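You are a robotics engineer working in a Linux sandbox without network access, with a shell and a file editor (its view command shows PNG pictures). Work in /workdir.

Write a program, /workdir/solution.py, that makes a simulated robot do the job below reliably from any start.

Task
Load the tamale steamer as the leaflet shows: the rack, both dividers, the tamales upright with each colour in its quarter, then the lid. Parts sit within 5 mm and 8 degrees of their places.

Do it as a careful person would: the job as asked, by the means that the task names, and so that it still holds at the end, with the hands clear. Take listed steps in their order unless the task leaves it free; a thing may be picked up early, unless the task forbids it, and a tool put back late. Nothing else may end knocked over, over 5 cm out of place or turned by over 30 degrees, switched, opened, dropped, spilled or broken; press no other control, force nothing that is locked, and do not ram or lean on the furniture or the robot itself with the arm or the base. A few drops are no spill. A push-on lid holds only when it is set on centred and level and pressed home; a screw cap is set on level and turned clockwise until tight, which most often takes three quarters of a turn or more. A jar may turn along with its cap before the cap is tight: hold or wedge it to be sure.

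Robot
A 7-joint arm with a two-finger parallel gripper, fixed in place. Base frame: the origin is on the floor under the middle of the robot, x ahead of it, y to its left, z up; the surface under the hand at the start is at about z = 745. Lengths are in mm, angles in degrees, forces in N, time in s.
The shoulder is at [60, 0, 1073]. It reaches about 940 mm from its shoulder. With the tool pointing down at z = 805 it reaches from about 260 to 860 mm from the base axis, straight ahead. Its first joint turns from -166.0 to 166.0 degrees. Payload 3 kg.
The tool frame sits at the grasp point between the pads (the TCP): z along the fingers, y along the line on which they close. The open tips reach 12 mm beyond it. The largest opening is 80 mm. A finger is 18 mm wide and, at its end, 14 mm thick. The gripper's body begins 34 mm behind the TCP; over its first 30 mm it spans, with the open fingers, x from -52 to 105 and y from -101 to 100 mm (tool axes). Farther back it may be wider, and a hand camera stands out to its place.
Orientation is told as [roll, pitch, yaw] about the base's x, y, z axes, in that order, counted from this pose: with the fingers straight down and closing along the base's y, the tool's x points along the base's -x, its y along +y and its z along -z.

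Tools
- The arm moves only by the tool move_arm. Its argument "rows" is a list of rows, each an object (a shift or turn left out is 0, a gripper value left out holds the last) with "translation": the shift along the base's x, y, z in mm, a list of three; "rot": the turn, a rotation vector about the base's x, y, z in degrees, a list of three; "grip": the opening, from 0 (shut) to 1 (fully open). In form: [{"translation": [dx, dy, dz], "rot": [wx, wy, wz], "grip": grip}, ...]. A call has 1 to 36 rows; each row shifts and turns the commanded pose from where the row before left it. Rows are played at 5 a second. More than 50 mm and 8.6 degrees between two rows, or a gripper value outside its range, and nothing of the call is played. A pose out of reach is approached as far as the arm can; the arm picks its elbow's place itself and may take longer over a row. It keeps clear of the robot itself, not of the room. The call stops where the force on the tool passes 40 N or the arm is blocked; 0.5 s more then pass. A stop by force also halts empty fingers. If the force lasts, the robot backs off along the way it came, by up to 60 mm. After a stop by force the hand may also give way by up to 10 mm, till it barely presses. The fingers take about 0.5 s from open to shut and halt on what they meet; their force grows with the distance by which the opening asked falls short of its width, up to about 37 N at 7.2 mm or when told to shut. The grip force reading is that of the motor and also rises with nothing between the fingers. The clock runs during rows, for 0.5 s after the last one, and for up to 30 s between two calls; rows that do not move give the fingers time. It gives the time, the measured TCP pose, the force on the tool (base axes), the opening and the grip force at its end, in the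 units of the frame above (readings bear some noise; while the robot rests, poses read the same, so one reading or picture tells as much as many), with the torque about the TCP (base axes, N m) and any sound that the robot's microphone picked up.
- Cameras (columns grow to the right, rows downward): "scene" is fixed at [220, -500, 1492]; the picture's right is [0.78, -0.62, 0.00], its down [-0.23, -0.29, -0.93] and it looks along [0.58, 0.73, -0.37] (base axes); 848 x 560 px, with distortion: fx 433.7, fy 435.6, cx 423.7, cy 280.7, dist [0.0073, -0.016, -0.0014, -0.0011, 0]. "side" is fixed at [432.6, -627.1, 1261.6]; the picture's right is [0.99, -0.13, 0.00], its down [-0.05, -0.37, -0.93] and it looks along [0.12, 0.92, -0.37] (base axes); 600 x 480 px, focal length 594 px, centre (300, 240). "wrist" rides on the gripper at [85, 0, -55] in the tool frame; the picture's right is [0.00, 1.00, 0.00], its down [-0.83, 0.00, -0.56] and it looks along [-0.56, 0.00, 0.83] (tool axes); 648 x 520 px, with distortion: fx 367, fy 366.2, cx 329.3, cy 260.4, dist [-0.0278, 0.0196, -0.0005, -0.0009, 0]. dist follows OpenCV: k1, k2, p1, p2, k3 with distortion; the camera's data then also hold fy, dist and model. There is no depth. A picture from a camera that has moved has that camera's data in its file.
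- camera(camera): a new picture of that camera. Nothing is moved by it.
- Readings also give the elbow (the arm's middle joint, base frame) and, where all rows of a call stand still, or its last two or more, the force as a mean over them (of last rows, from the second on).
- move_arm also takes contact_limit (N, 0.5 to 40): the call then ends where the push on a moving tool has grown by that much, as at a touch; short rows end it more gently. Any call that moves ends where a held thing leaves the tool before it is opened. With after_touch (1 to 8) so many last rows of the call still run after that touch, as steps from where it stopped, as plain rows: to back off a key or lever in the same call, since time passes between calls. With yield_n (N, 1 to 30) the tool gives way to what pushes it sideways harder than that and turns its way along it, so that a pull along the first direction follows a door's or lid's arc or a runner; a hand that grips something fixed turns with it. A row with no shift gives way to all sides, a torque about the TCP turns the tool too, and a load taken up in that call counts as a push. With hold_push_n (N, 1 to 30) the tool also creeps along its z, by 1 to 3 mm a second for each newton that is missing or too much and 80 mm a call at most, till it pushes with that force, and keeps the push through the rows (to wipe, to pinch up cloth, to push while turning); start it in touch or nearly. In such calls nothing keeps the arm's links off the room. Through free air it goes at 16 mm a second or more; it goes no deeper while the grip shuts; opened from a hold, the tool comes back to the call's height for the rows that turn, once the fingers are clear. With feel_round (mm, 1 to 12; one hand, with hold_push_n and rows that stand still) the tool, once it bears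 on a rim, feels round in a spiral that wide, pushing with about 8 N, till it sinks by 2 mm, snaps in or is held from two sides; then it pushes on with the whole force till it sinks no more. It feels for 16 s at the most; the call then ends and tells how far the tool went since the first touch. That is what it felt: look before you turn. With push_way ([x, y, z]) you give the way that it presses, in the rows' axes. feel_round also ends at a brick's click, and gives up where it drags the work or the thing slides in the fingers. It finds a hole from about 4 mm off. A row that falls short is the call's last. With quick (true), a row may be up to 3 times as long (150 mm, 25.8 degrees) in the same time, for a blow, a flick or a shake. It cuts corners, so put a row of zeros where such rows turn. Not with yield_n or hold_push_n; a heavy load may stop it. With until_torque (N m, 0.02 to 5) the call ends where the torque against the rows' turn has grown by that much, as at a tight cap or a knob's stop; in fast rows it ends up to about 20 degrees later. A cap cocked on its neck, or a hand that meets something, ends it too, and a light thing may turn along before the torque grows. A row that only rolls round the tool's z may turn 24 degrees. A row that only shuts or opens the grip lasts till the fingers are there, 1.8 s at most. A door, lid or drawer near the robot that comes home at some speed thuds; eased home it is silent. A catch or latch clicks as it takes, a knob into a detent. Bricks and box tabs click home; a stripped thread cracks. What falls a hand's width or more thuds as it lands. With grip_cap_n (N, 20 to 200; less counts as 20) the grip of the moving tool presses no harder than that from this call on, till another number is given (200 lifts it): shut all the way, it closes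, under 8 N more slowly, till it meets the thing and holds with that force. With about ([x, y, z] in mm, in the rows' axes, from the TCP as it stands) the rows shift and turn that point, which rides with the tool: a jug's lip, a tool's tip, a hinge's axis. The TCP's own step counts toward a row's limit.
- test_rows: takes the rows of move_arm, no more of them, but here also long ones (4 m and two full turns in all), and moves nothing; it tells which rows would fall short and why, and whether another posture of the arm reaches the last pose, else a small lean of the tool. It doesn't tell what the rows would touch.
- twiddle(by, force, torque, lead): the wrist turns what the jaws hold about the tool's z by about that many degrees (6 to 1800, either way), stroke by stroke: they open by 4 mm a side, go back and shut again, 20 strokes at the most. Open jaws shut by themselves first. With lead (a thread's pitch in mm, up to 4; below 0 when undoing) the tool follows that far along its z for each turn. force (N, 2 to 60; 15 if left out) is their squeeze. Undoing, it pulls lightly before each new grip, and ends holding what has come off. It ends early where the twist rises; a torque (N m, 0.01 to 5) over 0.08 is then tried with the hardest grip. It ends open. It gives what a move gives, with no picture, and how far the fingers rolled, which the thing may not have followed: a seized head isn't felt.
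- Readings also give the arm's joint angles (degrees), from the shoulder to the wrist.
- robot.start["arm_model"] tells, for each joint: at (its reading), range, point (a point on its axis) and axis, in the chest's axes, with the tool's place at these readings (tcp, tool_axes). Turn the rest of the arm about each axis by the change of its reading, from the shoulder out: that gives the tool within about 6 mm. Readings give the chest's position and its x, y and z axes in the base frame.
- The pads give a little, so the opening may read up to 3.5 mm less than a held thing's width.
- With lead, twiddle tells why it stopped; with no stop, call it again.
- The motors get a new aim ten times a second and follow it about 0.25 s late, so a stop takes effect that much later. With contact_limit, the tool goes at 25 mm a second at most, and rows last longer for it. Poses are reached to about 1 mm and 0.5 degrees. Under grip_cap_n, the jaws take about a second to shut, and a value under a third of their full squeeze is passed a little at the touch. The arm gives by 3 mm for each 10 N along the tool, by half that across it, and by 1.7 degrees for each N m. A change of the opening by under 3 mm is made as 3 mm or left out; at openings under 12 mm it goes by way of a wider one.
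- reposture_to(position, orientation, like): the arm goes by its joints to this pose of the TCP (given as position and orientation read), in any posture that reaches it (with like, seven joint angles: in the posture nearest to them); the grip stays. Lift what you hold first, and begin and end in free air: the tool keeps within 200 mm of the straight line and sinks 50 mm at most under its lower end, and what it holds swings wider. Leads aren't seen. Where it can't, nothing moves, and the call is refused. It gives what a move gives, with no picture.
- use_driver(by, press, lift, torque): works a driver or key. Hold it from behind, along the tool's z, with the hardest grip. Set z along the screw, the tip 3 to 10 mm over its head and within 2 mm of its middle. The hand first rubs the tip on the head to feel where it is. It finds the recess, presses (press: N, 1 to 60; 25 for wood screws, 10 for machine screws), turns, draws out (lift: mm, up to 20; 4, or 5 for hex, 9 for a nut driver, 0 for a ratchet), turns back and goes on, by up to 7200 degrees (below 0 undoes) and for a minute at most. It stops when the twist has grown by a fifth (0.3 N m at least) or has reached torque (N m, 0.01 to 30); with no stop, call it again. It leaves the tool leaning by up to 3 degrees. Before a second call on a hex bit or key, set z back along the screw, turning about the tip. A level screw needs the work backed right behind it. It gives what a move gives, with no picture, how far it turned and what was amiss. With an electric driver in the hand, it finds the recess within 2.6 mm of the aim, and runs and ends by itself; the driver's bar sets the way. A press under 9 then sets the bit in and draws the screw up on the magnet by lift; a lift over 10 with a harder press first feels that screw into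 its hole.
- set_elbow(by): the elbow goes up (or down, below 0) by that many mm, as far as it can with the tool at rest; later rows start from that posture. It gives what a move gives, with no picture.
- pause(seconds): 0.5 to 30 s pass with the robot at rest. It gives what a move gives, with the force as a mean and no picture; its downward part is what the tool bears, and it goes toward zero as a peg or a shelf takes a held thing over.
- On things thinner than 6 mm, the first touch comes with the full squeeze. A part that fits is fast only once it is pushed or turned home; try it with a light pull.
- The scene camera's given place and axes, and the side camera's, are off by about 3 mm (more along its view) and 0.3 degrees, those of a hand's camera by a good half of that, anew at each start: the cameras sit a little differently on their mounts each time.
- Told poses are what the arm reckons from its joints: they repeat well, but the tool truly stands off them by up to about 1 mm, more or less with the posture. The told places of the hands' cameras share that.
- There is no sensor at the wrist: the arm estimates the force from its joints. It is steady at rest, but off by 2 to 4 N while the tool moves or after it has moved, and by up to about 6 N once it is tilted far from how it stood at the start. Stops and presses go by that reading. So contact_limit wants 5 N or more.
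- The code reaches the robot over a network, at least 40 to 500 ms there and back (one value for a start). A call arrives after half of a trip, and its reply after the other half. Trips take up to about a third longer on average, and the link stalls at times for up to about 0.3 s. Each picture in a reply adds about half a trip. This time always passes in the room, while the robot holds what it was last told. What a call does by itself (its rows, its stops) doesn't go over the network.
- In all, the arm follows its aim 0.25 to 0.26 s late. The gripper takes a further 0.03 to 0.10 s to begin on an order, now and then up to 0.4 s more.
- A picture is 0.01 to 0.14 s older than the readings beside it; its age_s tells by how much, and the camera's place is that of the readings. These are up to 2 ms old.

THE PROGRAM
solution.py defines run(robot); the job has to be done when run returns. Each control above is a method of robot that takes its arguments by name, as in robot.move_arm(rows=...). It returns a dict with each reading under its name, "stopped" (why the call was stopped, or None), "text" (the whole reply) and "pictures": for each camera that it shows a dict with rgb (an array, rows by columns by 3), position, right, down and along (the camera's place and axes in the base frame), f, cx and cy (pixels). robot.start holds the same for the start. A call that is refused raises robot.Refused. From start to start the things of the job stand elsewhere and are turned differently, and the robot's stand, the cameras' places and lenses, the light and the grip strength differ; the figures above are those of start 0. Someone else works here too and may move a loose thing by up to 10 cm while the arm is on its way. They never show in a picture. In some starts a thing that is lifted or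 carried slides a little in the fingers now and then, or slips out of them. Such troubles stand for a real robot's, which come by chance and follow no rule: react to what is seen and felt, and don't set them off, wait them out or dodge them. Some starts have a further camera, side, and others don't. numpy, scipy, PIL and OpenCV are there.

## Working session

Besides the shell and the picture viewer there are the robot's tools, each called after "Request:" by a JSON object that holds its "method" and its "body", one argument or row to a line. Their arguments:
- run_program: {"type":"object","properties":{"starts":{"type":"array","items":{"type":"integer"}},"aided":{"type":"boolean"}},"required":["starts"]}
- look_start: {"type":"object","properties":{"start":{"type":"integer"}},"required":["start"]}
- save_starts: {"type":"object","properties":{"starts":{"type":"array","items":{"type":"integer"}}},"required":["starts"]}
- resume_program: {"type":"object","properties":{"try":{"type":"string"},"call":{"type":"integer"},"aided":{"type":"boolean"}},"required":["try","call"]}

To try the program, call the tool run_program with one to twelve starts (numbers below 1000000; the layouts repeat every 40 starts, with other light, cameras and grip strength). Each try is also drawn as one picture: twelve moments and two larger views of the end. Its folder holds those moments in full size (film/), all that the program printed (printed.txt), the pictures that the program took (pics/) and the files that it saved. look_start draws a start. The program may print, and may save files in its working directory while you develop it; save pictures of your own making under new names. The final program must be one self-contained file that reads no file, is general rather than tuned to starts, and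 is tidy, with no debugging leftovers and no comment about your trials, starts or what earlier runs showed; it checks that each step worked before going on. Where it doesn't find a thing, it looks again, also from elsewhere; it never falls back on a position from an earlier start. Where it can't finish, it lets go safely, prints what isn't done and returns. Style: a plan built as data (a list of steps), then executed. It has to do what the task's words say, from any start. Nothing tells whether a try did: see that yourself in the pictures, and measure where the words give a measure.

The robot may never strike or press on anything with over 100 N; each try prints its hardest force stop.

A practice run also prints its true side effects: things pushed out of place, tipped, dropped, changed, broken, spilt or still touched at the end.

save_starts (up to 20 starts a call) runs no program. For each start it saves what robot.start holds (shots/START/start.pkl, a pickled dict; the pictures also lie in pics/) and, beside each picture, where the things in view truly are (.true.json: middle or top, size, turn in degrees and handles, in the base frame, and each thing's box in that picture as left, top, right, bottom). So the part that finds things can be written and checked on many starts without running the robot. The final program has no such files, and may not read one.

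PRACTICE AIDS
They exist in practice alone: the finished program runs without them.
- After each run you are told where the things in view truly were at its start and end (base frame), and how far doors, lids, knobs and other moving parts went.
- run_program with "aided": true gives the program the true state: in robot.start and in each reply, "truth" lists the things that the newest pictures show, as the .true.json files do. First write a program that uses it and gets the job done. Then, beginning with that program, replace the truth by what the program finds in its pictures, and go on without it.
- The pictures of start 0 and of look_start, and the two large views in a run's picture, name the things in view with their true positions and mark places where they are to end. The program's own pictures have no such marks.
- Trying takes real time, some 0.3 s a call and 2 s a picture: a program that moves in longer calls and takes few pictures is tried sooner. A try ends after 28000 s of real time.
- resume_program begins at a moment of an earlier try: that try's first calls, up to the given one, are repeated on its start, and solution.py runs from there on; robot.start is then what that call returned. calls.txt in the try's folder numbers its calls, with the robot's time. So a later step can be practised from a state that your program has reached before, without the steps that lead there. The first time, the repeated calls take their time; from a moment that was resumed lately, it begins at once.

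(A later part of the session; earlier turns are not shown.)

```bash
cd /workdir/dev/src && cat 05_header.py 10_geometry.py 20_vision.py 30_parts.py
```

```text
"""Loads the tamale steamer as its leaflet shows: rack, dividers, tamales, lid.

The parts are found by matching their shapes to the hand camera's pictures. Each part is looked at
just before it is gripped, measured in the fingers above the pot, lowered by touch and inspected in
its place. A tamale that lies, or stands too far off, is first stood up on a free spot. After a
setback the hand is emptied and the step starts again with a fresh look. The plan is at the end.
"""
import contextlib
import itertools
from dataclasses import dataclass

import cv2
import numpy as np
from scipy.optimize import least_squares
from scipy.spatial import cKDTree
from scipy.spatial.transform import Rotation

# ---------------------------------------------------------------- geometry
# Lengths are in mm, angles in degrees. A part's own frame lies in the middle of its foot, z up.

UP = np.array([0.0, 0.0, 1.0])


def unit(vector):
    return vector / (np.linalg.norm(vector, axis=-1, keepdims=True) + 1e-12)


def square_to(axis, vector):
    """The direction of a vector's part across an axis."""
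    return unit(vector - (vector @ axis) * axis)


def turn(vector):
    """Rotation matrix of a rotation vector."""
    return Rotation.from_rotvec(vector, degrees=True).as_matrix()


def turn_of(matrix):
    """Rotation vector of a rotation matrix."""
    return Rotation.from_matrix(matrix).as_rotvec(degrees=True)


def about_z(angle):
    return turn([0.0, 0.0, angle])


def direction(angle):
    return about_z(angle)[:, 0]


def heading(vector):
    return np.degrees(np.arctan2(vector[1], vector[0]))


def wrap(angle, period=360.0):
    return (angle + period / 2) % period - period / 2


def apart(a, b):
    """Level distance between points."""
    return np.linalg.norm((np.asarray(a) - b)[..., :2], axis=-1)


def swing(a, b):
    """The shortest rotation that takes the direction a to b."""
    axis = np.cross(a, b)
    return turn(unit(axis) * np.degrees(np.arctan2(np.linalg.norm(axis), a @ b)))


class Pose:
    """A place p and axes R; `a @ b` chains two poses and `a(points)` maps points."""

    def __init__(self, p=(0, 0, 0), R=np.eye(3)):
        self.p, self.R = np.array(p, float), np.array(R, float)

    def __matmul__(self, other):
        return Pose(self(other.p), self.R @ other.R)

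    def __call__(self, points):
        return np.asarray(points, float) @ self.R.T + self.p

    @property
    def inverse(self):
        return Pose(-self.p @ self.R, self.R.T)

    @property
    def axis(self):
        return self.R[:, 2]

    @property
    def yaw(self):
        return heading(swing(self.axis, UP) @ self.R[:, 0])

    @property
    def tilt(self):
        return np.degrees(np.arccos(np.clip(self.axis[2], -1, 1)))

    def shifted(self, shift):
        return Pose(self.p + shift, self.R)

    def nudged(self, change):
        """Shifted by the first three numbers and turned by the last three, in the outer axes."""
        return Pose(self.p + change[:3], turn(change[3:]) @ self.R)

    def change_to(self, other):
        return np.r_[other.p - self.p, turn_of(other.R @ self.R.T)]

    def resembles(self, other, distance, angle):
        change = self.change_to(other)
        return np.linalg.norm(change[:3]) < distance and np.linalg.norm(change[3:]) < angle


# ---------------------------------------------------------------- pictures

# Regions in the plane of log(red / green) and log(blue / green).
HUES = {
    "green": ((-0.02, -0.58), (-0.02, -2.5), (-2.5, -2.5), (-2.5, -0.2), (-0.3, -0.2)),
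    "red": ((0.46, -0.02), (0.56, 0.11), (0.72, 0.14), (2.5, 0.3), (2.5, -1.2), (0.66, -0.7), (0.45, -0.35)),
    "pink": ((0.28, 0.06), (0.47, 0.02), (0.56, 0.12), (0.72, 0.15), (2.5, 0.4), (2.5, 1.5), (0.22, 1.5)),
    "yellow": ((0.02, -0.58), (0.27, -0.68), (0.58, -0.95), (1.0, -2.9), (0.02, -2.9)),
    "husk": ((-0.16, -0.17), (0.03, -0.07), (0.46, -0.52), (0.36, -0.7), (0.0, -0.53)),
    "blue": ((-0.55, 0.1), (-0.12, 0.1), (-0.12, 0.5), (-0.55, 0.5)),
    "grey": ((-0.12, -0.14), (0.14, -0.14), (0.14, 0.16), (-0.12, 0.16)),
}
BOARD_HUE = (-0.23, 0.23)


def blurred(image, sigma):
    return cv2.GaussianBlur(image, (0, 0), sigma) if sigma else image


class View:
    """A picture, its camera, and the feature maps that shapes are matched against."""

    def __init__(self, picture, hidden=(), mount=Pose(), cast=(0, 0)):
        self.rgb = np.asarray(picture["rgb"], np.float32)
        left, _, right = np.linalg.svd(np.array([picture[k] for k in ("right", "down", "along")], float).T)
        self.told = Pose(picture["position"], left @ right)
        self.camera = self.told @ mount
        self.focal = np.array([picture["f"], picture.get("fy", picture["f"])], float)
        self.centre = np.array([picture["cx"], picture["cy"]], float)
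        self.lens = np.array(picture.get("dist", np.zeros(5)), float)
        self.cast, self.maps = cast, {}
        self.open = np.ones(self.rgb.shape[:2], np.float32)
        for corners in hidden:
            cv2.fillConvexPoly(self.open, cv2.convexHull(self.project(corners).astype(np.int32)), 0)
        self.open = cv2.erode(self.open, np.ones((7, 7)), borderValue=0)

    def project(self, points, camera=None):
        camera = camera or self.camera
        local = (points - camera.p) @ camera.R
        depth = np.maximum(local[..., 2], 1.0)
        x, y = (np.clip(local[..., i] / depth, -2, 2) for i in (0, 1))
        k1, k2, p1, p2, _ = self.lens
        r2 = np.minimum(x * x + y * y, 1.6)
        gain = 1 + r2 * (k1 + r2 * k2) + 2 * (p1 * y + p2 * x)
        return np.stack([x * gain + p2 * r2, y * gain + p1 * r2], -1) * self.focal + self.centre

    def on_level(self, pixels, height):
        """Where the rays through the pixels meet a level plane."""
        flat = ((np.reshape(pixels, (-1, 1, 2)) - self.centre) / self.focal).astype(float)
        flat = cv2.undistortPoints(flat, np.eye(3), self.lens)[:, 0]
        rays = np.c_[flat, np.ones(len(flat))] @ self.camera.R.T
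        return self.camera.p + rays * (height - self.camera.p[2]) / np.minimum(rays[:, 2:], -1e-3)

    def map(self, name, blur=0):
        """A feature map; its last channel tells where the picture is free of the fingers."""
        if (name, blur) not in self.maps:
            if blur:
                layers = blurred(self.map(name)[..., :-1], blur) * (np.hypot(1, blur) if name == "edges" else 1)
            else:
                layers = self._hue(name) if name in HUES else getattr(self, "_" + name)()
            self.maps[name, blur] = (np.dstack([layers, self.open]) * self.open[..., None]).astype(np.float32)
        return self.maps[name, blur]

    def sample(self, name, blur, pixels):
        pixels = pixels.astype(np.float32)
        return cv2.remap(self.map(name, blur), pixels[..., 0], pixels[..., 1], cv2.INTER_LINEAR)

    def _edges(self):
        """Crests of the colour gradient, each as a vector at twice the gradient's angle."""
        image = blurred(np.log(self.rgb + 20), 0.7)
        gx, gy = (cv2.Sobel(image, cv2.CV_32F, dx, 1 - dx, scale=1 / 8) for dx in (1, 0))
        doubled = np.dstack([(gx * gx - gy * gy).sum(2), (2 * gx * gy).sum(2)])
        strength = np.linalg.norm(doubled, axis=2) ** 0.5
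        around = blurred(strength, 2.2)
        crest = 2.0 * np.maximum(strength - around, 0) / (around + 0.03)
        return unit(doubled) * np.minimum(crest, 1.5)[..., None]

    def _light(self):
        return np.log(blurred(self.rgb, 0.6) + 20).mean(2)

    def _dark(self):
        grey = blurred(self.rgb.mean(2), 0.7)
        return np.clip(3.0 - 4.0 * grey / np.median(grey), 0, 1)

    def _hue(self, name):
        region = np.zeros((600, 600), np.float32)
        cv2.fillPoly(region, [np.round(300 + 100 * np.array(HUES[name])).astype(np.int32)], 1)
        return cv2.remap(blurred(region, 2.5), (300 + 100 * self.hues()).astype(np.float32), None, cv2.INTER_LINEAR)

    def hues(self):
        levels = np.log(blurred(self.rgb, 0.6) + 4)
        return levels[..., ::2] - levels[..., 1:2] - self.cast

    def blobs(self, name, smallest, largest):
        """The middles of the patches of a hue."""
        _, _, stats, middles = cv2.connectedComponentsWithStats((self.map(name)[..., 0] > 0.5).astype(np.uint8))
        return middles[(stats[:, 4] >= smallest) & (stats[:, 4] <= largest)]


# ---------------------------------------------------------------- matching shapes to pictures
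# A shape is a function of the eye's place in the part's frame. It lists what should be seen from
# there: Lines (edge points with their directions) and Patches (points on a feature map).

@dataclass
class Lines:
    points: np.ndarray
    along: np.ndarray
    weight: float = 1.0


@dataclass
class Patch:
    name: str
    points: np.ndarray
    weight: float = 1.0


def circle(radius, height, count, middle=0.0, span=360.0):
    angles = np.radians(middle + span * ((np.arange(count) + 0.5) / count - 0.5))
    return np.c_[radius * np.cos(angles), radius * np.sin(angles), np.full(count, float(height))]


def arc(*arguments, **keywords):
    points = circle(*arguments, **keywords)
    return Lines(points, unit(np.cross(UP, points)))


def polyline(corners, step):
    corners = np.array(corners, float)
    points, along = [], []
    for a, b in zip(corners, corners[1:]):
        count = max(1, round(np.linalg.norm(b - a) / step))
        points += [a + (b - a) * (i + 0.5) / count for i in range(count)]
        along += [unit(b - a)] * count
    return Lines(np.array(points), np.array(along))


def flanks(profile, eye, step):
    """The two outlines of a turned body, given as (height, radius) pairs."""
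    lines = []
    for side in (1, -1):
        corners = []
        for height, radius in profile:
            away = np.degrees(np.arccos(min(0.95, radius / (np.hypot(*eye[:2]) + 1e-6))))
            corners.append(radius * direction(heading(eye) + side * away) + height * UP)
        lines.append(polyline(corners, step))
    return lines


def responses(view, features, places, axes, blur):
    """For each feature and pose: how well each of its points agrees (0 to 1), and if it is in sight."""
    lines = [f for f in features if isinstance(f, Lines)]
    if lines:
        lines = [Lines(np.concatenate([f.points for f in lines]), np.concatenate([f.along for f in lines]))]
    for feature in lines + [f for f in features if isinstance(f, Patch)]:
        points = feature.points @ axes.transpose(0, 2, 1) + places[:, None]
        pixels = view.project(points)
        if isinstance(feature, Lines):
            dx, dy = np.moveaxis(unit(view.project(points + feature.along @ axes.transpose(0, 2, 1)) - pixels), 2, 0)
            value = view.sample("edges", blur, pixels)
            yield feature, np.maximum(value[..., 0] * (dy * dy - dx * dx) - value[..., 1] * 2 * dx * dy, 0), value[..., 2]
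        else:
            value = view.sample(feature.name, blur, pixels)
            yield feature, value[..., 0], value[..., 1]


def evidence(shape, views, guess, places, axes, blur):
    """How strongly the pictures speak for each of many poses near a guess."""
    total = np.zeros(len(places))
    for view in views:
        for feature, agrees, seen in responses(view, shape(guess.inverse(view.camera.p)), places, axes, blur):
            total += feature.weight * (agrees - 0.2 * seen * (feature.weight > 0)).sum(1)
    return total


def agreement(shape, views, pose, kind=None, share=0.4):
    """The mean agreement of a shape's lines (or patches of one kind), less if under `share` is in sight."""
    found = expected = count = 0.0
    for view in views:
        features = [f for f in shape(pose.inverse(view.camera.p)) if getattr(f, "name", None) == kind and f.weight > 0]
        for _, agrees, seen in responses(view, features, pose.p[None], pose.R[None], 0.7):
            found, expected, count = found + agrees.sum(), expected + seen.sum(), count + seen.size
    return found / max(expected, share * count / len(views), 1.0)


def fit(shape, views, guess, spread, blurs=(4, 2, 0.7), frame=np.eye(3)):
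    """Refines a pose, coarse to fine. spread: how far it may be off, as shifts and turns in `frame`."""
    random = np.random.default_rng(0)
    spread = np.array(spread, float)
    best, scatter = np.zeros(6), np.eye(6)

    def changes(trials):
        return (trials[:, :3] * spread[:3]) @ frame.T, (trials[:, 3:] * spread[3:]) @ frame.T

    for blur in blurs:
        current = guess.nudged(np.concatenate(changes(best[None]), 1)[0])
        for _ in range(6):
            trials = best + random.standard_normal((160, 6)) @ np.linalg.cholesky(scatter).T
            trials[0] = best
            shifts, turns = changes(trials)
            score = evidence(shape, views, current, guess.p + shifts, turn(turns) @ guess.R, blur)
            elite = trials[np.argsort(0.25 * (trials ** 2) @ (spread > 0) - score)[:16]]
            scatter = 0.25 * scatter + 0.75 * (elite - best).T @ (elite - best) / len(elite) + 1e-6 * np.eye(6)
            best = elite[:8].mean(0)
        scatter = scatter * 4 + 0.003 * np.eye(6)
    return guess.nudged(np.concatenate(changes(best[None]), 1)[0])


def search(shape, views, guess, reach, step, yaws=(0,), blur=4, keep=1, spacing=30):
    """The best level poses on a grid round a guess; reach is along the guess's own x and y."""
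    x, y = np.meshgrid(*(np.arange(-r, r + 1e-6, step) for r in reach))
    places = guess(np.c_[x.ravel(), y.ravel(), np.zeros(x.size)])
    scores = np.zeros((len(yaws), len(places)))
    for row, yaw in zip(scores, yaws):
        turned = Pose(guess.p, about_z(yaw) @ guess.R)
        for start in range(0, len(places), 4000):
            row[start:start + 4000] = evidence(shape, views, turned, places[start:start + 4000], turned.R[None], blur)
    found = []
    for _ in range(keep):
        i, j = np.unravel_index(scores.argmax(), scores.shape)
        found.append(Pose(places[j], about_z(yaws[i]) @ guess.R))
        scores[:, apart(places, places[j]) < spacing] = -np.inf
    return found


# ---------------------------------------------------------------- the parts

BOARD_HALF, BOARD_THICK = (430.0, 150.0), 9.0
TABLE_TOP = 745.0
BOARD_TOP = TABLE_TOP + BOARD_THICK
POT_INSIDE, POT_OUTSIDE, POT_HEIGHT, POT_FLOOR = 89.0, 93.2, 135.0, 4.0
RACK_RADIUS, RACK_DECK, RACK_HEIGHT, POST_WIDTH = 84.5, 24.5, 72.0, 22.0
DIVIDER_HALF, DIVIDER_HEIGHT = 83.0, 90.0
TAMALE_HEIGHT, TAMALE_RADIUS = 100.0, 19.0
COLOURS = ("green", "red", "pink", "yellow")
TAMALE_PROFILE = ((0, 16.4), (8, 18.1), (22, 19.0), (62, 19.0), (78, 17.8), (98, 14.4))
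LID_RADIUS, LID_HEIGHT, KNOB_RADIUS = 94.9, 47.0, 16.0
LEAFLET_HALF, LEAFLET_DEPTH, LEAFLET_HEIGHT = 210.0, 153.0, 265.0
DECK = POT_FLOOR + RACK_DECK
HOLES = np.concatenate([circle(radius, RACK_DECK, count, 45 + 180 / count)
                        for radius, count in ((28.55, 12), (43.7, 20), (58.87, 28), (73.95, 36))])


def lattice(xs, ys, zs):
    return np.array(list(itertools.product(xs, ys, zs)), float)


def board_shape(eye):
    a, b = BOARD_HALF
    inside = lattice(np.linspace(15 - a, a - 15, 24), np.linspace(15 - b, b - 15, 8), [0])
    around = polyline([(-a - 20, -b - 20, 0), (a + 20, -b - 20, 0), (a + 20, b + 20, 0),
                       (-a - 20, b + 20, 0), (-a - 20, -b - 20, 0)], 35).points
    return [Patch("blue", inside), Patch("blue", around, -1)]


def board_outline(eye):
    a, b = BOARD_HALF
    return board_shape(eye) + [polyline([(-a, -b, 0), (a, -b, 0), (a, b, 0), (-a, b, 0), (-a, -b, 0)], 15)]


def rim_shape(eye):
    return [arc(POT_OUTSIDE, POT_HEIGHT + 0.5, 72), arc(POT_INSIDE, POT_HEIGHT, 72)]


def pot_shape(eye):
    """The handles lie on the pot's y axis."""
    features = rim_shape(eye)
    for side, tube in itertools.product((1, -1), (3.8, -3.8)):
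        features += [polyline([(x, side * (121 + tube), 112) for x in (-18, 18)], 5)]
        features += [polyline([(s * (29.5 + tube), side * 98, 112), (s * (27 + tube), side * 112, 112)], 3)
                     for s in (1, -1)]
    return features


def rack_shape(eye):
    return [arc(RACK_RADIUS, RACK_DECK, 72), Patch("grey", circle(78, RACK_DECK, 24)),
            Patch("grey", circle(45, RACK_DECK, 12)), Patch("grey", circle(95, RACK_DECK, 24), -0.5)]


def divider_shape(eye):
    """The plate lies in its x-z plane."""
    a, top, face = DIVIDER_HALF, DIVIDER_HEIGHT, np.sign(eye[1])
    edges = [((10, y, top), (a, y, top)) for y in (1, -1)] + [((a, face, 5), (a, face, top))]
    if abs(eye[1]) > 15:
        edges += [((near, face, 0), (far, face, 0)) for near, far in ((14, 40), (64, a))]
    return [polyline(np.multiply(ends, (side, 1, 1)), 5.5) for ends in edges for side in (1, -1)]


def lid_shape(eye):
    return [arc(LID_RADIUS, 7, 60), arc(83.8, 7.5, 60), arc(KNOB_RADIUS, LID_HEIGHT - 4, 20),
            Patch("dark", circle(9, LID_HEIGHT, 10))]


def leaflet_shape(eye):
    """The page leans back from its lower edge, which is the x axis."""
    a, back = LEAFLET_HALF, np.array([0, LEAFLET_DEPTH, LEAFLET_HEIGHT])
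    left, right = np.array([-a, 0, 0]), np.array([a, 0, 0])
    page = np.array([x * right + t * back for x in np.linspace(-0.95, 0.95, 10) for t in (0.04, 0.3, 0.6, 0.9)])
    return [polyline([left + back, left, right, right + back, left + back], 12), Patch("grey", page),
            Patch("grey", lattice(np.linspace(-a, a, 20), [-14], [0]), -1)]


def tamale_shape(colour):
    def shape(eye):
        facing, aside = heading(eye), np.hypot(*eye[:2])
        husk = np.concatenate([circle(np.interp(height, *zip(*TAMALE_PROFILE)), height, 4, facing, 90)
                               for height in (88, 76, 34, 14)])
        if aside < 0.2 * eye[2]:
            features = [arc(19, 62, 24), Patch("husk", husk[:8], 0.5)]
        else:
            features = flanks(TAMALE_PROFILE, eye, 6) + [arc(16.4, 0, 8, facing, 140)]
            features += [arc(18.5, height, 10, facing, 130) for height in (45.6, 54)]
            features += [Patch(colour, circle(18.5, 49.8, 10, facing, 120)), Patch("husk", husk, 0.5), Patch(colour, husk, -1)]
        if eye[2] > TAMALE_HEIGHT + 0.15 * aside:
            return features + cap_shape(colour)(eye)
        return features + [arc(14.4, 98, 8, facing, 140)]
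    return shape


def cap_shape(colour):
    def shape(eye):
        facing = heading(eye)
        return [arc(12, TAMALE_HEIGHT - 2.5, 12, facing, 180), arc(12, TAMALE_HEIGHT, 12, facing + 180, 180),
                Patch(colour, circle(9, TAMALE_HEIGHT, 12)), Patch(colour, circle(16, TAMALE_HEIGHT - 2, 12), -1)]
    return shape
```

```bash
cd /workdir/dev/src && cat 35_find.py 40_hand.py
```

```text
# ---------------------------------------------------------------- finding the parts

def dark_spots(view, near, radius):
    """Pixels of the small round dark spots that could have this radius at that place."""
    sigma = max(1.0, 0.7 * radius * view.focal[0] / np.linalg.norm(near - view.camera.p))
    grey = blurred(np.log(view.rgb.mean(2) + 20), sigma)
    xx, yy, xy = (cv2.Sobel(grey, cv2.CV_32F, a, b, scale=sigma ** 2 / 4) for a, b in ((2, 0), (0, 2), (1, 1)))
    depth = blurred((xx + yy) / 2 - np.hypot((xx - yy) / 2, xy), 0.4 * sigma)
    y, x = np.nonzero((depth == cv2.dilate(depth, np.ones((5, 5)))) & (depth > 0.012) & (view.open > 0))

    def offset(before, after):
        return 0.5 * (before - after) / (before + after - 2 * depth[y, x] - 1e-9)

    return np.c_[x + offset(depth[y, x - 1], depth[y, x + 1]), y + offset(depth[y - 1, x], depth[y + 1, x])]


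def hole_pairs(view, rack, spots, tolerance):
    """The rack's holes that have a spot within `tolerance` mm, and these spots."""
    scale = view.focal[0] / np.linalg.norm(rack(HOLES) - view.camera.p, axis=1)
    distance, index = cKDTree(np.r_[spots, [[-1e4, -1e4]]]).query(view.project(rack(HOLES)))
    near = distance < tolerance * scale
    return HOLES[near], spots[index[near]]


def fit_rack(view, guess, reach=6.0):
    """The rack's pose from its holes, or None."""
    spots = dark_spots(view, guess(RACK_DECK * UP), 2.3)
    if len(spots) < 25:
        return None
    steps = np.arange(-reach, reach + 0.1, 2.0)
    shifts, tree, starts = lattice(steps, steps, [0]), cKDTree(spots), []
    pixel = view.focal[0] / np.linalg.norm(guess.p - view.camera.p)
    for yaw in np.arange(-45, 45, 1.5):
        turned = guess @ Pose(R=about_z(yaw))
        distance = tree.query(view.project(turned(HOLES) + shifts[:, None]))[0]
        score = np.exp(-(distance / (2.5 * pixel)) ** 2).sum(1)
        starts.append((score.max(), turned.shifted(shifts[score.argmax()])))
    best, most = None, 35
    for _, rack in sorted(starts, key=lambda start: -start[0])[:6]:
        for tolerance in (4, 3, 2, 1.2):
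            holes, pixels = hole_pairs(view, rack, spots, tolerance)
            if len(holes) > 10:
                rack = rack.nudged(least_squares(
                    lambda x: (view.project(rack.nudged(x)(holes)) - pixels).ravel(),
                    np.zeros(6), loss="soft_l1", f_scale=0.5, max_nfev=12).x)
        count = len(hole_pairs(view, rack, spots, 0.8)[0])
        if count > most:
            best, most = rack, count
    return best


def calibrate(views, racks):
    """How the hand camera sits on its mount, from views of the resting rack and its pose in each.

    Returns the camera's correction, and the largest disagreement left between the views in mm."""
    corners = circle(60, RACK_DECK, 4)
    seen = [view.camera.inverse @ rack for view, rack in zip(views, racks)]

    def misfits(x):
        mount, common = Pose().nudged(x[:6]), racks[0].nudged(x[6:])(corners)
        return np.array([(view.told @ mount @ rack)(corners) - common for view, rack in zip(views, seen)])

    x = least_squares(lambda x: np.r_[misfits(x).ravel() / 0.6, x[:3] / 1.8, x[3:6] / 0.18], np.zeros(12)).x
    return Pose().nudged(x[:6]), np.abs(misfits(x)).max()


def find_board(views):
    """The board's pose, with its y axis pointing away from the robot, or None."""
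    board = search(board_shape, views, Pose((400, 0, BOARD_TOP)), (400, 640), 40, np.arange(0, 180, 10))[0]
    board = fit(board_shape, views, board, (30, 30, 0, 0, 0, 6), blurs=(4, 2))
    board = fit(board_outline, views, board, (8, 8, 0, 0, 0, 2))
    if agreement(board_shape, views, board, "blue") < 0.25:
        return None
    return board if board.R[:, 1] @ board.p > 0 else board @ Pose(R=about_z(180))


def colour_cast(view):
    """How far the hues of a picture are off, judged by the board."""
    board = (view.map("blue")[..., 0] > 0.5) & (view.rgb.max(2) < 245)
    return np.clip(np.median(view.hues()[board], axis=0) - BOARD_HUE, -0.1, 0.1) if board.sum() > 2000 else (0, 0)


def ground(board, point):
    """Height of the board or of the table under a point."""
    return BOARD_TOP if np.all(np.abs(board.inverse(point)[:2]) < BOARD_HALF) else TABLE_TOP


def grounded(view, board, pose, anchor, lift=0.0):
    """The pose slid along the line of sight to an anchor point, onto the board, the table, or each near their border."""
    ray = anchor - view.camera.p
    levels = {ground(board, anchor + shift) for shift in circle(14, 0, 8)}
    return [pose.shifted(ray * (level + lift - pose.p[2]) / ray[2]) for level in levels]


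def best_fit(shape, views, guesses, spread, least, **keywords):
    """The best of the refined guesses, or None if even that agrees too little with the pictures."""
    poses = [fit(shape, views, guess, spread, **keywords) for guess in guesses]
    best = max(poses, key=lambda pose: evidence(shape, views, pose, pose.p[None], pose.R[None], 0.7)[0])
    return best if max(agreement(shape, [view], best) for view in views) > least else None


def find_pot(views, near, reach):
    """The pot's pose, turned as nearly like `near` as its two handles allow, or None."""
    guesses = [fit(rim_shape, views, guess, (4, 4, 0, 0, 0, 0), blurs=(2,))
               for guess in search(rim_shape, views, near, reach, 6, keep=2)]
    guesses = [search(pot_shape, views, guess, (0, 0), 1, np.arange(-90, 90, 1.5), blur=2)[0] for guess in guesses]
    return best_fit(pot_shape, views, guesses, (2.5, 2.5, 0, 0, 0, 1.5), 0.4, blurs=(2, 0.7))


def centred_on_rim(view, pot):
    """The pot's pose, shifted till its rim looks the same all the way round."""
    rings = pot([circle(radius, POT_HEIGHT, 120) for radius in np.arange(86, 96.1, 0.5)])

    def crispness(shift):
        light, seen = np.moveaxis(view.sample("light", 0, view.project(rings + shift)), 2, 0)
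        return ((np.diff(light, axis=0) @ (seen.min(0) > 0.99)) ** 2).sum()

    shift = np.zeros(3)
    for step in (1, 0.5, 0.25, 0.12):
        shift = max(shift + step * lattice((0, 1, -1), (0, 1, -1), [0]), key=crispness)
    return pot.shifted(shift)


def squared_up(view, pot):
    """The pot's pose, turned till each handle is its own mirror image in a picture from above."""
    half = lattice(np.arange(16, 38), np.r_[-126:-100, 101:127], [112])

    def lopsided(pose):
        left, right = (view.sample("edges", 1, view.project(pose(half * (side, 1, 1)))[None])[0] for side in (1, -1))
        seen = left[:, 2] * right[:, 2]
        return seen @ np.abs(np.hypot(*left.T[:2]) - np.hypot(*right.T[:2])) / (seen.sum() + 1e-6)

    return min((pot @ Pose(R=about_z(angle)) for angle in sorted(np.arange(-3, 3, 0.1), key=abs)), key=lopsided)


def find_rack(views, near, reach):
    """The rack's pose, or None."""
    for guess in search(rack_shape, views, near.shifted(-3 * UP), reach, 8, keep=4, spacing=60):
        view = max(views, key=lambda view: agreement(rack_shape, [view], guess, "grey") - 1e-3 * apart(view.camera.p, guess.p))
        rack = fit_rack(view, fit(rack_shape, [view], guess, (5, 5, 3, 0, 0, 0)))
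        if rack:
            return rack
    return None


def find_lid(views, near, reach):
    guesses = search(lid_shape, views, near, reach, 8, keep=3, spacing=60)
    lid = best_fit(lid_shape, views, guesses, (4, 4, 3, 1.5, 1.5, 0), 0.55)
    return lid if lid and max(agreement(lid_shape, [view], lid, "dark") for view in views) > 0.5 else None


def find_leaflet(views, board):
    near = board @ Pose((0, 230, -BOARD_THICK))
    guess = search(leaflet_shape, views, near, (240, 100), 16, np.arange(-24, 25, 6))
    return best_fit(leaflet_shape, views, guess, (12, 12, 0, 0, 0, 4), 0.3)


def find_divider(views, near, reach, yaws=(-3, 0, 3), leans=(0,)):
    """The pose of a divider that stands on its lower edge, or None."""
    guesses = [guess for lean in leans for guess in search(
        divider_shape, views, near @ Pose(R=turn([lean, 0, 0])), reach, 3, yaws, blur=2, keep=2, spacing=6)]
    guesses.sort(key=lambda guess: -evidence(divider_shape, views, guess, guess.p[None], guess.R[None], 2)[0])
    spread = (2, 2, 0, 2 * any(leans), 0, 1.2)
    return best_fit(divider_shape, views, guesses[:4], spread, 0.35, blurs=(2, 0.7), frame=near.R)


def lying(middle, yaw):
    """A tamale on its side, its cap towards yaw."""
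    return Pose(middle - TAMALE_HEIGHT / 2 * direction(yaw), swing(UP, direction(yaw)))


def middle_of(tamale):
    return tamale(TAMALE_HEIGHT / 2 * UP)


def tamale_quality(view, colour, pose):
    """About 1 where a tamale shows well at this pose, and under 0.4 where none is."""
    shape = tamale_shape(colour)
    return min(1.5 * agreement(shape, [view], pose), *(agreement(shape, [view], pose, k) for k in (colour, "husk")))


def find_caps(view, colour, pot):
    """The poses of the tamales of one colour that stand in the pot."""
    shape, found = cap_shape(colour), []
    for blob in view.blobs(colour, 60, 15000):
        guess = Pose(view.on_level(blob, pot.p[2] + DECK + TAMALE_HEIGHT)[0] - TAMALE_HEIGHT * UP)
        if apart(guess.p, pot.p) < POT_INSIDE - 8 and agreement(shape, [view], guess, colour) > 0.5:
            pose = best_fit(shape, [view], [guess], (2, 2, 0, 0, 0, 0), 0.35, blurs=(2, 0.7))
            if pose and agreement(shape, [view], pose, colour) > 0.7:
                found.append(pose)
    return found


def find_tamales(view, colour, board, pot):
    """The poses of the tamales of one colour that stand or lie on the board or the table."""
    shape, standing, fallen, blobs = tamale_shape(colour), [], [], []
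    for blob in view.blobs(colour, 14, 15000):
        local = board.inverse(view.on_level(blob, board.p[2] + 50)[0])
        in_pot = apart(view.on_level(blob, pot.p[2] + POT_HEIGHT)[0], pot.p) < POT_INSIDE
        if abs(local[0]) < 560 and -330 < local[1] < 420 and not in_pot:
            blobs.append(blob)
    for blob in blobs:
        height = ground(board, view.on_level(blob, board.p[2] + TAMALE_HEIGHT)[0])
        guess = Pose(view.on_level(blob, height + TAMALE_HEIGHT - 1)[0] - (TAMALE_HEIGHT - 1) * UP)
        if agreement(cap_shape(colour), [view], guess, colour) > 0.6 and tamale_quality(view, colour, guess) > 0.2:
            pose = fit(shape, [view], guess, (2, 2, 0, 0, 0, 0), blurs=(2, 0.7))
            if tamale_quality(view, colour, pose) > 0.4 and agreement(cap_shape(colour), [view], pose) > 0.3:
                standing.append(pose)
    for blob in blobs:
        middle = view.on_level(blob, ground(board, view.on_level(blob, board.p[2] + 25)[0]) + TAMALE_RADIUS)[0]
        scale = view.focal[0] / np.linalg.norm(middle - view.camera.p)
        if any(apart(view.project(pose(np.arange(0, 101, 10)[:, None] * UP)), blob).min() < 24 * scale for pose in standing):
            continue
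        guesses = []
        for yaw in range(0, 360, 15):
            facing = unit(np.cross(direction(yaw), np.cross(view.camera.p - middle, direction(yaw))))
            guesses.append(lying(view.on_level(blob, middle[2] + 14 * facing[2])[0] - 14 * facing, yaw))
        guess = max(guesses, key=lambda g: evidence(shape, [view], g, g.p[None], g.R[None], 2)[0])
        if tamale_quality(view, colour, guess) > 0.25:
            ends = [guess, lying(middle_of(guess), heading(-guess.axis))]
            pose = best_fit(shape, [view], ends, (4, 4, 0, 0, 0, 4), 0.3, blurs=(2, 0.7))
            if pose and tamale_quality(view, colour, pose) > 0.65:
                fallen.append(pose)
    for pose in sorted(fallen, key=lambda pose: -tamale_quality(view, colour, pose)):
        if all(np.linalg.norm(middle_of(pose) - middle_of(other)) > 30 for other in standing):
            standing.append(pose)
    return standing


# ---------------------------------------------------------------- the hand and the room it needs

DOWN = np.diag([-1.0, 1.0, -1.0])  # tool axes with the fingers straight down
FULL_OPENING = 80.0
SHORTEST_REACH, LONGEST_REACH = 200.0, 712.0  # from the shoulder to the wrist's middle
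TWIST_RANGE = (-108.0, 198.0)


def box_skin(low, high, step):
    """Points on the faces of a box."""
    points = lattice(*(np.linspace(a, b, int(np.ceil(abs(b - a) / step)) + 1) for a, b in zip(low, high)))
    return points[np.any(np.isclose(points, low) | np.isclose(points, high), axis=1)]


PALM = np.concatenate([box_skin((-20, -101, -34), (20, 101, -44), 12), box_skin((-29, -101, -70), (29, 101, -100), 30),
                       box_skin((-53, -18, -44), (-30, 18, -81), 18), box_skin((75, -22, -48), (97, 22, -60), 12),
                       box_skin((30, -22, -68), (110, 22, -82), 20)])


def finger_skin(gap):
    """Points on the two fingers: a straight pad, then a shank that flares outward."""
    points = [(x, side * (gap / 2 + y), z) for side in (1, -1) for x in (-9, -3, 3, 9)
              for y, z in ((0, 12), (7, 12), (14.5, 12), (0, 0), (14.5, 3), (14.5, -6), (20, -14), (26, -22), (26, -34))]
    return np.array(points, float)


def finger_outlines(gap):
    """Corner sets whose hulls cover the fingers in the hand camera's picture."""
    pad = lattice((-9.5, 9.5), (gap / 2 - 1, gap / 2 + 15), (-8, 12))
    shank = np.r_[pad[pad[:, 2] < 0], lattice((-11, 11), (gap / 2 + 6, gap / 2 + 27), (-21, -34))]
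    return [corners * (1, side, 1) for corners in (pad, shank) for side in (1, -1)]


def tool_pose(place, yaw, lean=(0, 0, 0)):
    return Pose(place, turn(lean) @ about_z(yaw) @ DOWN)


def yaw_and_lean(tool):
    lean = swing(-UP, tool.axis)
    return heading((lean.T @ tool.R @ DOWN)[:, 0]), turn_of(lean)


@dataclass
class Solid:
    """An obstacle: a box between two corners, or a turned body with a (height, radius) profile."""
    pose: Pose
    low: tuple = None
    high: tuple = None
    profile: tuple = None
    hollow: bool = False  # the room outside the profile is solid, as round the inside of a pot

    def distance(self, points):
        local = (points - self.pose.p) @ self.pose.R
        if self.profile is None:
            beyond = np.maximum(self.low - local, local - self.high)
        else:
            heights, radii = zip(*self.profile)
            across = np.hypot(local[:, 0], local[:, 1]) - np.interp(local[:, 2], heights, radii)
            beyond = np.c_[-across if self.hollow else across,
                           np.maximum(heights[0] - local[:, 2], local[:, 2] - heights[-1])]
        return np.linalg.norm(np.maximum(beyond, 0), axis=1) + np.minimum(beyond.max(1), 0)


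def drum(pose, radius, height, hollow=False):
    return Solid(pose, profile=((0, radius), (height, radius)), hollow=hollow)


@dataclass
class Posture:
    wrist: np.ndarray  # the wrist's middle
    inward: np.ndarray  # from the tool's axis to the wrist's middle
    stretch: float  # from the shoulder to the wrist's middle
    bend: float  # of the hand, down from the forearm's line
    roll: float  # of the forearm, to either side
    twist: float  # of the last joint, from where the hand camera faces the robot


class Links:
    """A rough model of the arm, with the elbow up."""

    def __init__(self, shoulder):
        self.shoulder = np.array(shoulder, float)
        self.dead_ends = []

    def forearm(self, wrist, offset=0.0):
        """The direction from the wrist to the elbow; the forearm's own axis is 12 degrees steeper."""
        home = self.shoulder - wrist
        length = np.linalg.norm(home)
        rise = np.arccos(np.clip((393 ** 2 + length ** 2 - 327 ** 2) / (2 * 393 * length), -1, 1)) + np.radians(offset)
        return np.cos(rise) * home / length + np.sin(rise) * square_to(home / length, UP)

    def posture(self, tool):
        back = tool(-207 * UP)
        inward = straight = square_to(tool.axis, self.shoulder - back)
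        for _ in range(2):
            forearm = self.forearm(back + 88 * inward, 12)
            bend = forearm @ straight
            inward = square_to(tool.axis, forearm + max(0.0, 0.3 - bend) * straight)
        wrist = back + 88 * inward
        return Posture(wrist, inward, np.linalg.norm(wrist - self.shoulder), np.degrees(np.arcsin(bend)),
                       np.degrees(np.arccos(min(inward @ straight, 1))), wrap(heading(inward @ tool.R) - 45) + 45)

    def azimuth(self, tool):
        return heading(tool(-207 * UP) - self.shoulder)

    def strain(self, tool):
        """A cost that grows near the arm's limits and where it has stuck, and is infinite beyond the limits."""
        arm = self.posture(tool)
        margin, inner = min(arm.twist - TWIST_RANGE[0], TWIST_RANGE[1] - arm.twist), apart(arm.wrist, self.shoulder)
        if not SHORTEST_REACH - 5 < arm.stretch < LONGEST_REACH + 0.5 or margin < 0 or inner < 140 or arm.bend < -22:
            return np.inf
        stuck = sum(tool.resembles(pose, 120, 35) for pose in self.dead_ends)
        return (max(0, arm.stretch - 680, 235 - arm.stretch) / 4 + max(0, arm.stretch - 708) + max(0, 230 - inner) / 8
                + max(0, 35 + arm.roll / 2 - margin) / 8 + max(0, 10 - arm.bend) * (1 + arm.roll / 15) / 4 + 25 * stuck)

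    def in_reach(self, tool):
        """The pose, shifted to or from the shoulder as far as it takes to be in reach."""
        for _ in range(3):
            arm = self.posture(tool)
            excess = arm.stretch - np.clip(arm.stretch, SHORTEST_REACH, LONGEST_REACH)
            if not excess:
                break
            tool = tool.shifted(excess * unit((self.shoulder - arm.wrist) * (1, 1, 0)))
        return tool

    def balls(self, tool):
        """Middles and radii of balls that cover the wrist and the forearm."""
        arm = self.posture(tool)
        wrist, sideways, forearm = arm.wrist, np.cross(tool.axis, arm.inward), self.forearm(arm.wrist)
        middles = [tool(-125 * UP), tool(-170 * UP), tool(-230 * UP), wrist]
        middles += [wrist + side * 70 * sideways + along * forearm for side in (1, -1) for along in (0, 70)]
        middles += [wrist + along * forearm for along in (90, 170, 250)]
        return np.array(middles), np.array([50, 50, 55, 58] + [52] * 4 + [62] * 3, float)

    def clearances(self, tool, gap, solids, load=np.zeros((0, 3))):
        """The least distance to each solid from the arm, the hand and the points of its load."""
        middles, radii = self.balls(tool)
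        points = np.r_[middles, tool(np.r_[PALM, finger_skin(gap), load])]
        radii = np.pad(radii, (0, len(points) - len(radii)))
        return np.array([(solid.distance(points) - radii).min() for solid in solids])

    def way(self, start, goal, stride, swing_per_row=8.0):
        """Poses one row apart on a straight line, easing in and out, with the wrist inside its range."""
        (yaw0, lean0), (yaw1, lean1) = yaw_and_lean(start), yaw_and_lean(goal)
        rough = self.posture(goal).twist - self.posture(start).twist + wrap(self.azimuth(goal) - self.azimuth(start))
        change = rough + wrap(yaw1 - yaw0 - rough)
        rows = max(np.linalg.norm(goal.p - start.p) / stride, (abs(change) + np.linalg.norm(lean1 - lean0)) / swing_per_row)
        if rows < 0.001:
            return []
        count = int(np.ceil(1.5 * rows)) + 1
        shares = [t * t * (3 - 2 * t) for t in np.arange(1, count + 1) / count]
        return [self.in_reach(tool_pose(start.p + t * (goal.p - start.p), yaw0 + t * change, lean0 + t * (lean1 - lean0)))
                for t in shares]
```

```bash
cd /workdir/dev/src && cat 45_things.py 50_arm.py
```

```text
# ---------------------------------------------------------------- the loose parts

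@dataclass
class Grip:
    """A tool pose in the part's frame, and what taking the part like this is good for."""
    tool: Pose
    cost: float = 0.0
    use: str = "load"  # or "stand" or "lay", to set a tamale down for a better grip
    give: Pose = Pose()  # how the part turns, in its own frame, as the fingers shut on it

    def on(self, pose):
        """The tool's pose for a part at this pose."""
        return pose @ self.give @ self.tool

    def opening(self, part):
        return part.opening + 0.55 * np.linalg.norm(turn_of(self.give.R))


def grip_at(place, spin, slant=0.0):
    """A positive slant lifts the side with the hand camera."""
    return Pose(place, about_z(spin) @ turn([0, slant, 0]) @ DOWN)


def turn_about(point, vector):
    return Pose(point - turn(vector) @ point, turn(vector))


class Part:
    """A loose part. Each kind tells its room (solids, skin), its grips, and how it is seen.

    `pose` is None while it is not known, and `seat` is its place in the pot's frame. `widths` are
    the finger gaps that hold it, and `opening` is the gap with which to approach and leave it."""

    def __init__(self, name, seat=None):
        self.name, self.seat, self.pose, self.board = name, seat, None, None
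        self.loaded = self.underway = False
        self.insertions = self.misses = 0

    def outlook(self, tool):
        """The tool pose from behind which the part shows well before it is gripped."""
        return tool

    def sits(self, pose):
        """Whether a pose in the pot's frame is good enough. The margin shrinks as corrections fail."""
        return apart(pose.p, self.seat.p) < min(3.3 + 0.4 * self.misses, 4.8)


class Rack(Part):
    widths, opening = (18, 24), 42
    skin = np.r_[circle(RACK_RADIUS, 0, 24), circle(RACK_RADIUS, RACK_DECK, 24), circle(15, RACK_HEIGHT, 4)]

    def solids(self):
        return [drum(self.pose, RACK_RADIUS, RACK_DECK), Solid(self.pose, (-11, -11, 0), (11, 11, RACK_HEIGHT))]

    def grips(self):
        yield [Grip(grip_at((RACK_HEIGHT + 3) * UP, spin)) for spin in range(0, 360, 90)]

    def find(self, views, near, reach):
        return find_rack(views, near, reach)

    def refit(self, view, guess):
        pose = fit_rack(view, guess)
        return pose and pose @ Pose(R=about_z(90 * round(wrap(guess.yaw - pose.yaw) / 90)))

    def refit_held(self, view, guess, tool, narrowing):
        return self.refit(view, guess)

    def sits(self, pose):
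        """The dividers centre and turn the rack, so it only has to stand on the floor."""
        return pose.tilt < 3 and abs(pose.p[2] - self.seat.p[2]) < 4


class Divider(Part):
    widths, opening = (0.6, 4), 22
    skin = box_skin((-DIVIDER_HALF, -1, 0), (DIVIDER_HALF, 1, DIVIDER_HEIGHT), 15)

    def __init__(self, name, holder, offsets):
        super().__init__(name)
        self.holder, self.offsets = Pose(holder), offsets

    def solids(self):
        return [Solid(self.pose, (-DIVIDER_HALF, -1, 0), (DIVIDER_HALF, 1, DIVIDER_HEIGHT))]

    def grips(self):
        """Near the middle, where its weight cannot swivel it, and no deeper than the pot's rim will let the hand go.

        A divider that stands far off is also leant in its holder, towards the robot."""
        def grip(offset, spin, slant, lean):
            tool = grip_at((offset, 0, 0), spin, slant)
            tool.p[2] = max(DIVIDER_HEIGHT - 9, POT_HEIGHT + 3 - DECK - tool(PALM)[:, 2].min())
            return Grip(tool, offset ** 2 / 150 + abs(slant) / 3 + lean ** 2 / 2, give=turn_about(30 * UP, [lean, 0, 0]))

        offsets = [side * offset for offset in self.offsets for side in (1, -1)]
        for leans in ((0,), (2, -2, 3.5, -3.5, 5, -5, 7, -7)):
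            yield [grip(*choice) for choice in itertools.product(offsets, (0, 180), (0, 7, -7, 14, -14, 20), leans)]

    def outlook(self, tool):
        side = -np.sign(self.pose.R[2, 1]) if self.pose.tilt > 8 else 1
        return Pose(self.pose((0, -45 * side, DIVIDER_HEIGHT)) + 25 * tool.R[:, 0], tool.R)

    def find(self, views, near, reach):
        near = Pose(near.p, about_z(near.yaw))
        return (find_divider(views, near, (15, 30), range(-9, 10, 3), range(-44, 45, 4))
                or find_divider(views, near, reach, range(-90, 90, 4)))

    def refit(self, view, guess):
        """A lean shows only from the side; a slight one is left out, keeping the top edge's place."""
        lean = 1.5 if abs(guess.inverse(view.camera.p)[1]) > 30 else 0
        pose = best_fit(divider_shape, [view], [guess], (2, 2, 0, lean, 0, 1), 0.35, frame=about_z(guess.yaw))
        if pose and pose.tilt < 2:
            upright = Pose(np.r_[pose(DIVIDER_HEIGHT * UP)[:2], pose.p[2]], about_z(pose.yaw))
            return fit(divider_shape, [view], upright, (1, 1, 0, 0, 0, 0.5), (2, 0.7))
        return pose

    def refit_held(self, view, guess, tool, narrowing):
        """The camera sees a held divider edge on, which tells nothing."""
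        return guess

    def sits(self, pose):
        """The top edge has some play in the rack's slot."""
        return apart(pose(DIVIDER_HEIGHT * UP), self.seat.p) < 6 and pose.tilt < 4 and abs(wrap(pose.yaw - self.seat.yaw, 180)) < 3.5


class Tamale(Part):
    widths = (23, 40)
    skin = np.concatenate([circle(radius, height, 16) for height, radius in TAMALE_PROFILE])
    tight_opening = 35.0  # between its neighbours in the pot

    def __init__(self, colour):
        super().__init__(colour + " tamale")
        self.colour, self.shape = colour, tamale_shape(colour)

    @property
    def opening(self):
        return self.tight_opening if self.loaded else 52

    def solids(self):
        return [Solid(self.pose, profile=TAMALE_PROFILE)]

    def grips(self, pose=None):
        pose = pose or self.pose
        if self.loaded:
            yield [Grip(grip_at((TAMALE_HEIGHT + 3.5) * UP + aside * direction(spin), spin), abs(aside) / 2)
                   for spin in range(0, 360, 5) for aside in (0, 2, -2, 4, -4)]
        elif pose.tilt < 45:
            spins = range(0, 360, 15)
            yield [Grip(grip_at((TAMALE_HEIGHT - 1) * UP, spin)) for spin in spins]
            for height, short, cost, slants in ((80, 0, 20, (0, 15, 25, 35, 45)), (91, 4, 30, (35, 45, 55))):
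                yield [Grip(grip_at(height * UP, spin, side * slant) @ Pose(-short * UP), cost + slant / 10, "stand")
                       for spin in spins for slant in slants for side in (1, -1)]
        else:
            def grip(use, cost, height, slant, side, roll=0, skew=0):
                spin, lift = heading(pose.R[2]) + roll, (2.5 + 0.35 * abs(roll)) * bool(roll)
                tool = grip_at(height * UP + lift * direction(spin), spin + 90 - 90 * side, side * slant)
                return Grip(tool, cost + abs(roll) / 2 + abs(skew) / 3, use, turn_about(tool.p, skew * pose.R[2]))

            yield [grip("stand", slant / 10, 78, slant, side) for side in (1, -1) for slant in (45, 55)]
            for cost, heights, skews in ((10, (50, 64, 78), (0,)), (40, (25, 50, 78), (0, 20, -20, 38, -38))):
                choices = itertools.product(heights, range(45, 136, 15), (1, -1), (0, 9, -9, 18, -18), skews)
                yield [grip("lay", cost + abs(height - 50) / 6 + abs(slant - 90) / 10, height, slant, *rest)
                       for height, slant, *rest in choices]

    def refit(self, view, guess):
        if self.loaded:
            cap = cap_shape(self.colour)
            pose = best_fit(cap, [view], search(cap, [view], guess, (12, 12), 2, blur=2), (1.5, 1.5, 0, 0, 0, 0), 0.35, blurs=(2, 0.7))
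            return pose if pose and agreement(cap, [view], pose, self.colour) > 0.7 else None
        if guess.tilt < 45:
            tries = [(grounded(view, self.board, Pose(guess.p), guess(TAMALE_HEIGHT * UP)), (2.5, 2.5, 0, 0, 0, 0), 0.5)]
        else:
            level = lying(middle_of(guess), heading(guess.axis))
            tries = [(grounded(view, self.board, level, middle_of(level), TAMALE_RADIUS), (3, 3, 0, 0, 0, 3), 0.65),
                     ([guess], (3, 3, 3, 3, 3, 3), 0.6)]
        for guesses, spread, least in tries:
            pose = best_fit(self.shape, [view], guesses, spread, 0.3)
            if pose and tamale_quality(view, self.colour, pose) > least:
                return Pose(pose.p, swing(UP, pose.axis))
        return None

    def refit_held(self, view, guess, tool, narrowing):
        """The top tapers, so the finger gap tells a small slide better than the picture does."""
        guess = guess @ Pose(-narrowing / 0.58 * UP)
        pose = fit(self.shape, [view], guess, (5, 0.6, 5, 0.6, 6, 0), (8, 4, 2, 0.7), tool.R)
        if tamale_quality(view, self.colour, pose) < 0.55:
            return None
        _, _, slide, _, tip, _ = (tool.inverse @ guess).change_to(tool.inverse @ pose)
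        if abs(slide) < 3.5 and abs(tip) < 3:
            return fit(self.shape, [view], guess, (2, 0.6, 0, 0.6, 0, 0), (8, 4, 2, 0.7), tool.R)
        return pose


class Lid(Part):
    widths, opening = (24, 35), 52
    skin = np.r_[circle(LID_RADIUS, 0, 24), circle(KNOB_RADIUS, LID_HEIGHT, 6)]

    def solids(self):
        return [Solid(self.pose, profile=((0, LID_RADIUS), (9, LID_RADIUS), (22, 20))), drum(self.pose, KNOB_RADIUS, LID_HEIGHT)]

    def grips(self):
        for slants in ((0,), (10, -10, 20, -20, 30)):
            yield [Grip(grip_at(43 * UP, spin, slant), abs(slant) / 5) for spin in range(0, 360, 15) for slant in slants]

    def find(self, views, near, reach):
        return find_lid(views, near, reach)

    def refit(self, view, guess):
        pose = best_fit(lid_shape, [view], [guess], (3, 3, 2, 1, 1, 0), 0.5)
        if pose and pose.p[2] < BOARD_TOP + 7 and pose.tilt < 3.5:
            level = grounded(view, self.board, Pose(pose.p), pose.p)
            return best_fit(lid_shape, [view], level, (1, 1, 0, 0, 0, 0), 0.5, blurs=(2, 0.7)) or pose
        return pose

    def refit_held(self, view, guess, tool, narrowing):
        return best_fit(lid_shape, [view], [guess], (1.5, 0.7, 2, 1, 2, 0), 0.3, blurs=(8, 4, 2, 0.7), frame=tool.R)

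    def sits(self, pose):
        return super().sits(pose) and pose.tilt < 1.8 and abs(pose.p[2] - self.seat.p[2]) < 4


# ---------------------------------------------------------------- moving the arm

TOUCH = 7.0  # N


class Setback(Exception):
    """Something went wrong that a fresh look and another try may cure."""


class Lost(Setback):
    """The held part has left the fingers, about at this pose."""

    def __init__(self, part, pose):
        super().__init__(f"the {part.name} slipped out of the fingers")
        self.part, self.pose = part, pose


def rows_through(poses):
    return [{"translation": (b.p - a.p).tolist(), "rot": turn_of(b.R @ a.R.T).tolist()} for a, b in zip(poses, poses[1:])]


class Arm:
    def __init__(self, robot):
        self.robot = robot
        self.links = Links(np.add(robot.start["chest position"], robot.start["arm_model"]["point"][1]))
        self.held, self.in_hand, self.held_gap = None, None, 0.0
        self.read(robot.start)
        self.camera = self.pose.inverse @ View(robot.start["pictures"]["wrist"]).told
        self.mount, self.cast = Pose(), (0, 0)

    def read(self, reply):
        self.pose = Pose(reply["position"], Rotation.from_euler("xyz", reply["orientation"], degrees=True).as_matrix() @ DOWN)
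        self.aim, self.gap = self.pose, reply["finger_gap"]
        if self.held and self.gap < 0.45 * self.held_gap:
            part, self.held = self.held, None
            raise Lost(part, self.pose @ self.in_hand)

    @property
    def load(self):
        """Points on the held part, in the tool frame."""
        return self.in_hand(self.held.skin) if self.held else np.zeros((0, 3))

    @property
    def narrowing(self):
        """How far the fingers have closed in on the held part since it was last measured."""
        return self.held_gap - self.gap if self.held_gap > self.gap + 0.25 else 0.0

    def play(self, poses, **options):
        """Moves through the poses; returns why it stopped early, or None."""
        rows = rows_through([self.aim] + poses)
        for first in range(0, len(rows), 36):
            try:
                reply = self.robot.move_arm(rows=rows[first:first + 36], **options)
            except self.robot.Refused as refusal:
                raise Setback(f"the arm refused a move ({refusal})")
            LOG.move(self, reply, poses[-1], options)  #DEV
            self.read(reply)
            if reply["stopped"]:
                return reply["stopped"]
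        if poses and np.linalg.norm(poses[-1].p - self.pose.p) < 3:
            self.aim = self.pose.nudged(self.pose.change_to(poses[-1]) / 2)
        return None

    def follow(self, poses):
        """Moves through free air."""
        stopped = self.play(poses)
        if stopped or (poses and not self.pose.resembles(poses[-1], 8, 5)):
            self.links.dead_ends.append(self.pose)
            raise Setback(f"the arm did not get where it should ({stopped or 'out of reach'})")

    def move(self, goal, stride=30.0):
        self.follow(self.links.way(self.pose, goal, stride))

    def creep(self, goal):
        """Goes slowly to the goal and stops at a touch; tells whether it touched."""
        change = self.pose.change_to(goal)
        count = int(np.linalg.norm(change) / 5) + 1
        return bool(self.play([self.pose.nudged(change * (i + 1) / count) for i in range(count)], contact_limit=TOUCH))

    def lower(self, goal, beyond=0.0, slack=2.0):
        """Lowers the tool to the goal, or till it touches from `slack` above to `beyond` under it."""
        touched = np.inf
        for _ in range(4):
            if not self.creep(goal.shifted(-beyond * UP)) or self.pose.p[2] < goal.p[2] + slack:
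                return
            again, touched = abs(self.pose.p[2] - touched) < 4, self.pose.p[2]
            self.move(self.pose.shifted(8 * UP))
            if again:
                break
        raise Setback(f"something is in the way, {touched - goal.p[2]:.0f} mm above the goal")

    def grip(self, opening):
        still = {"translation": [0, 0, 0], "rot": [0, 0, 0], "grip": float(np.clip(opening / FULL_OPENING, 0, 1))}
        reply = self.robot.move_arm(rows=[still] * 2)
        LOG.move(self, reply, self.pose, {"grip": opening})  #DEV
        self.read(reply)

    def reaches(self, poses):
        """Asks the robot whether it can go through these poses."""
        sparse = [self.pose] + poses[::-1][::max(4, len(poses) // 30 + 1)][::-1]
        try:
            return "fall short" not in self.robot.test_rows(rows=rows_through(sparse))["text"]
        except self.robot.Refused:
            return False

    def view(self, hide_load=False):
        picture = self.robot.camera(camera="wrist")["pictures"]["wrist"]
        hidden = finger_outlines(self.gap) + ([self.load] if hide_load and self.held else [])
        return View(picture, [self.pose(corners) for corners in hidden], self.mount, self.cast)

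    def viewpoint(self, target, yaw, pitch, distance):
        """The tool pose from which the hand camera looks down at a target at this pitch."""
        upright = np.degrees(np.arcsin(self.camera.axis[2]))
        axes = about_z(yaw) @ turn([0, pitch - upright, 0]) @ DOWN
        return Pose(target - axes @ (distance * self.camera.axis + self.camera.p), axes)
```

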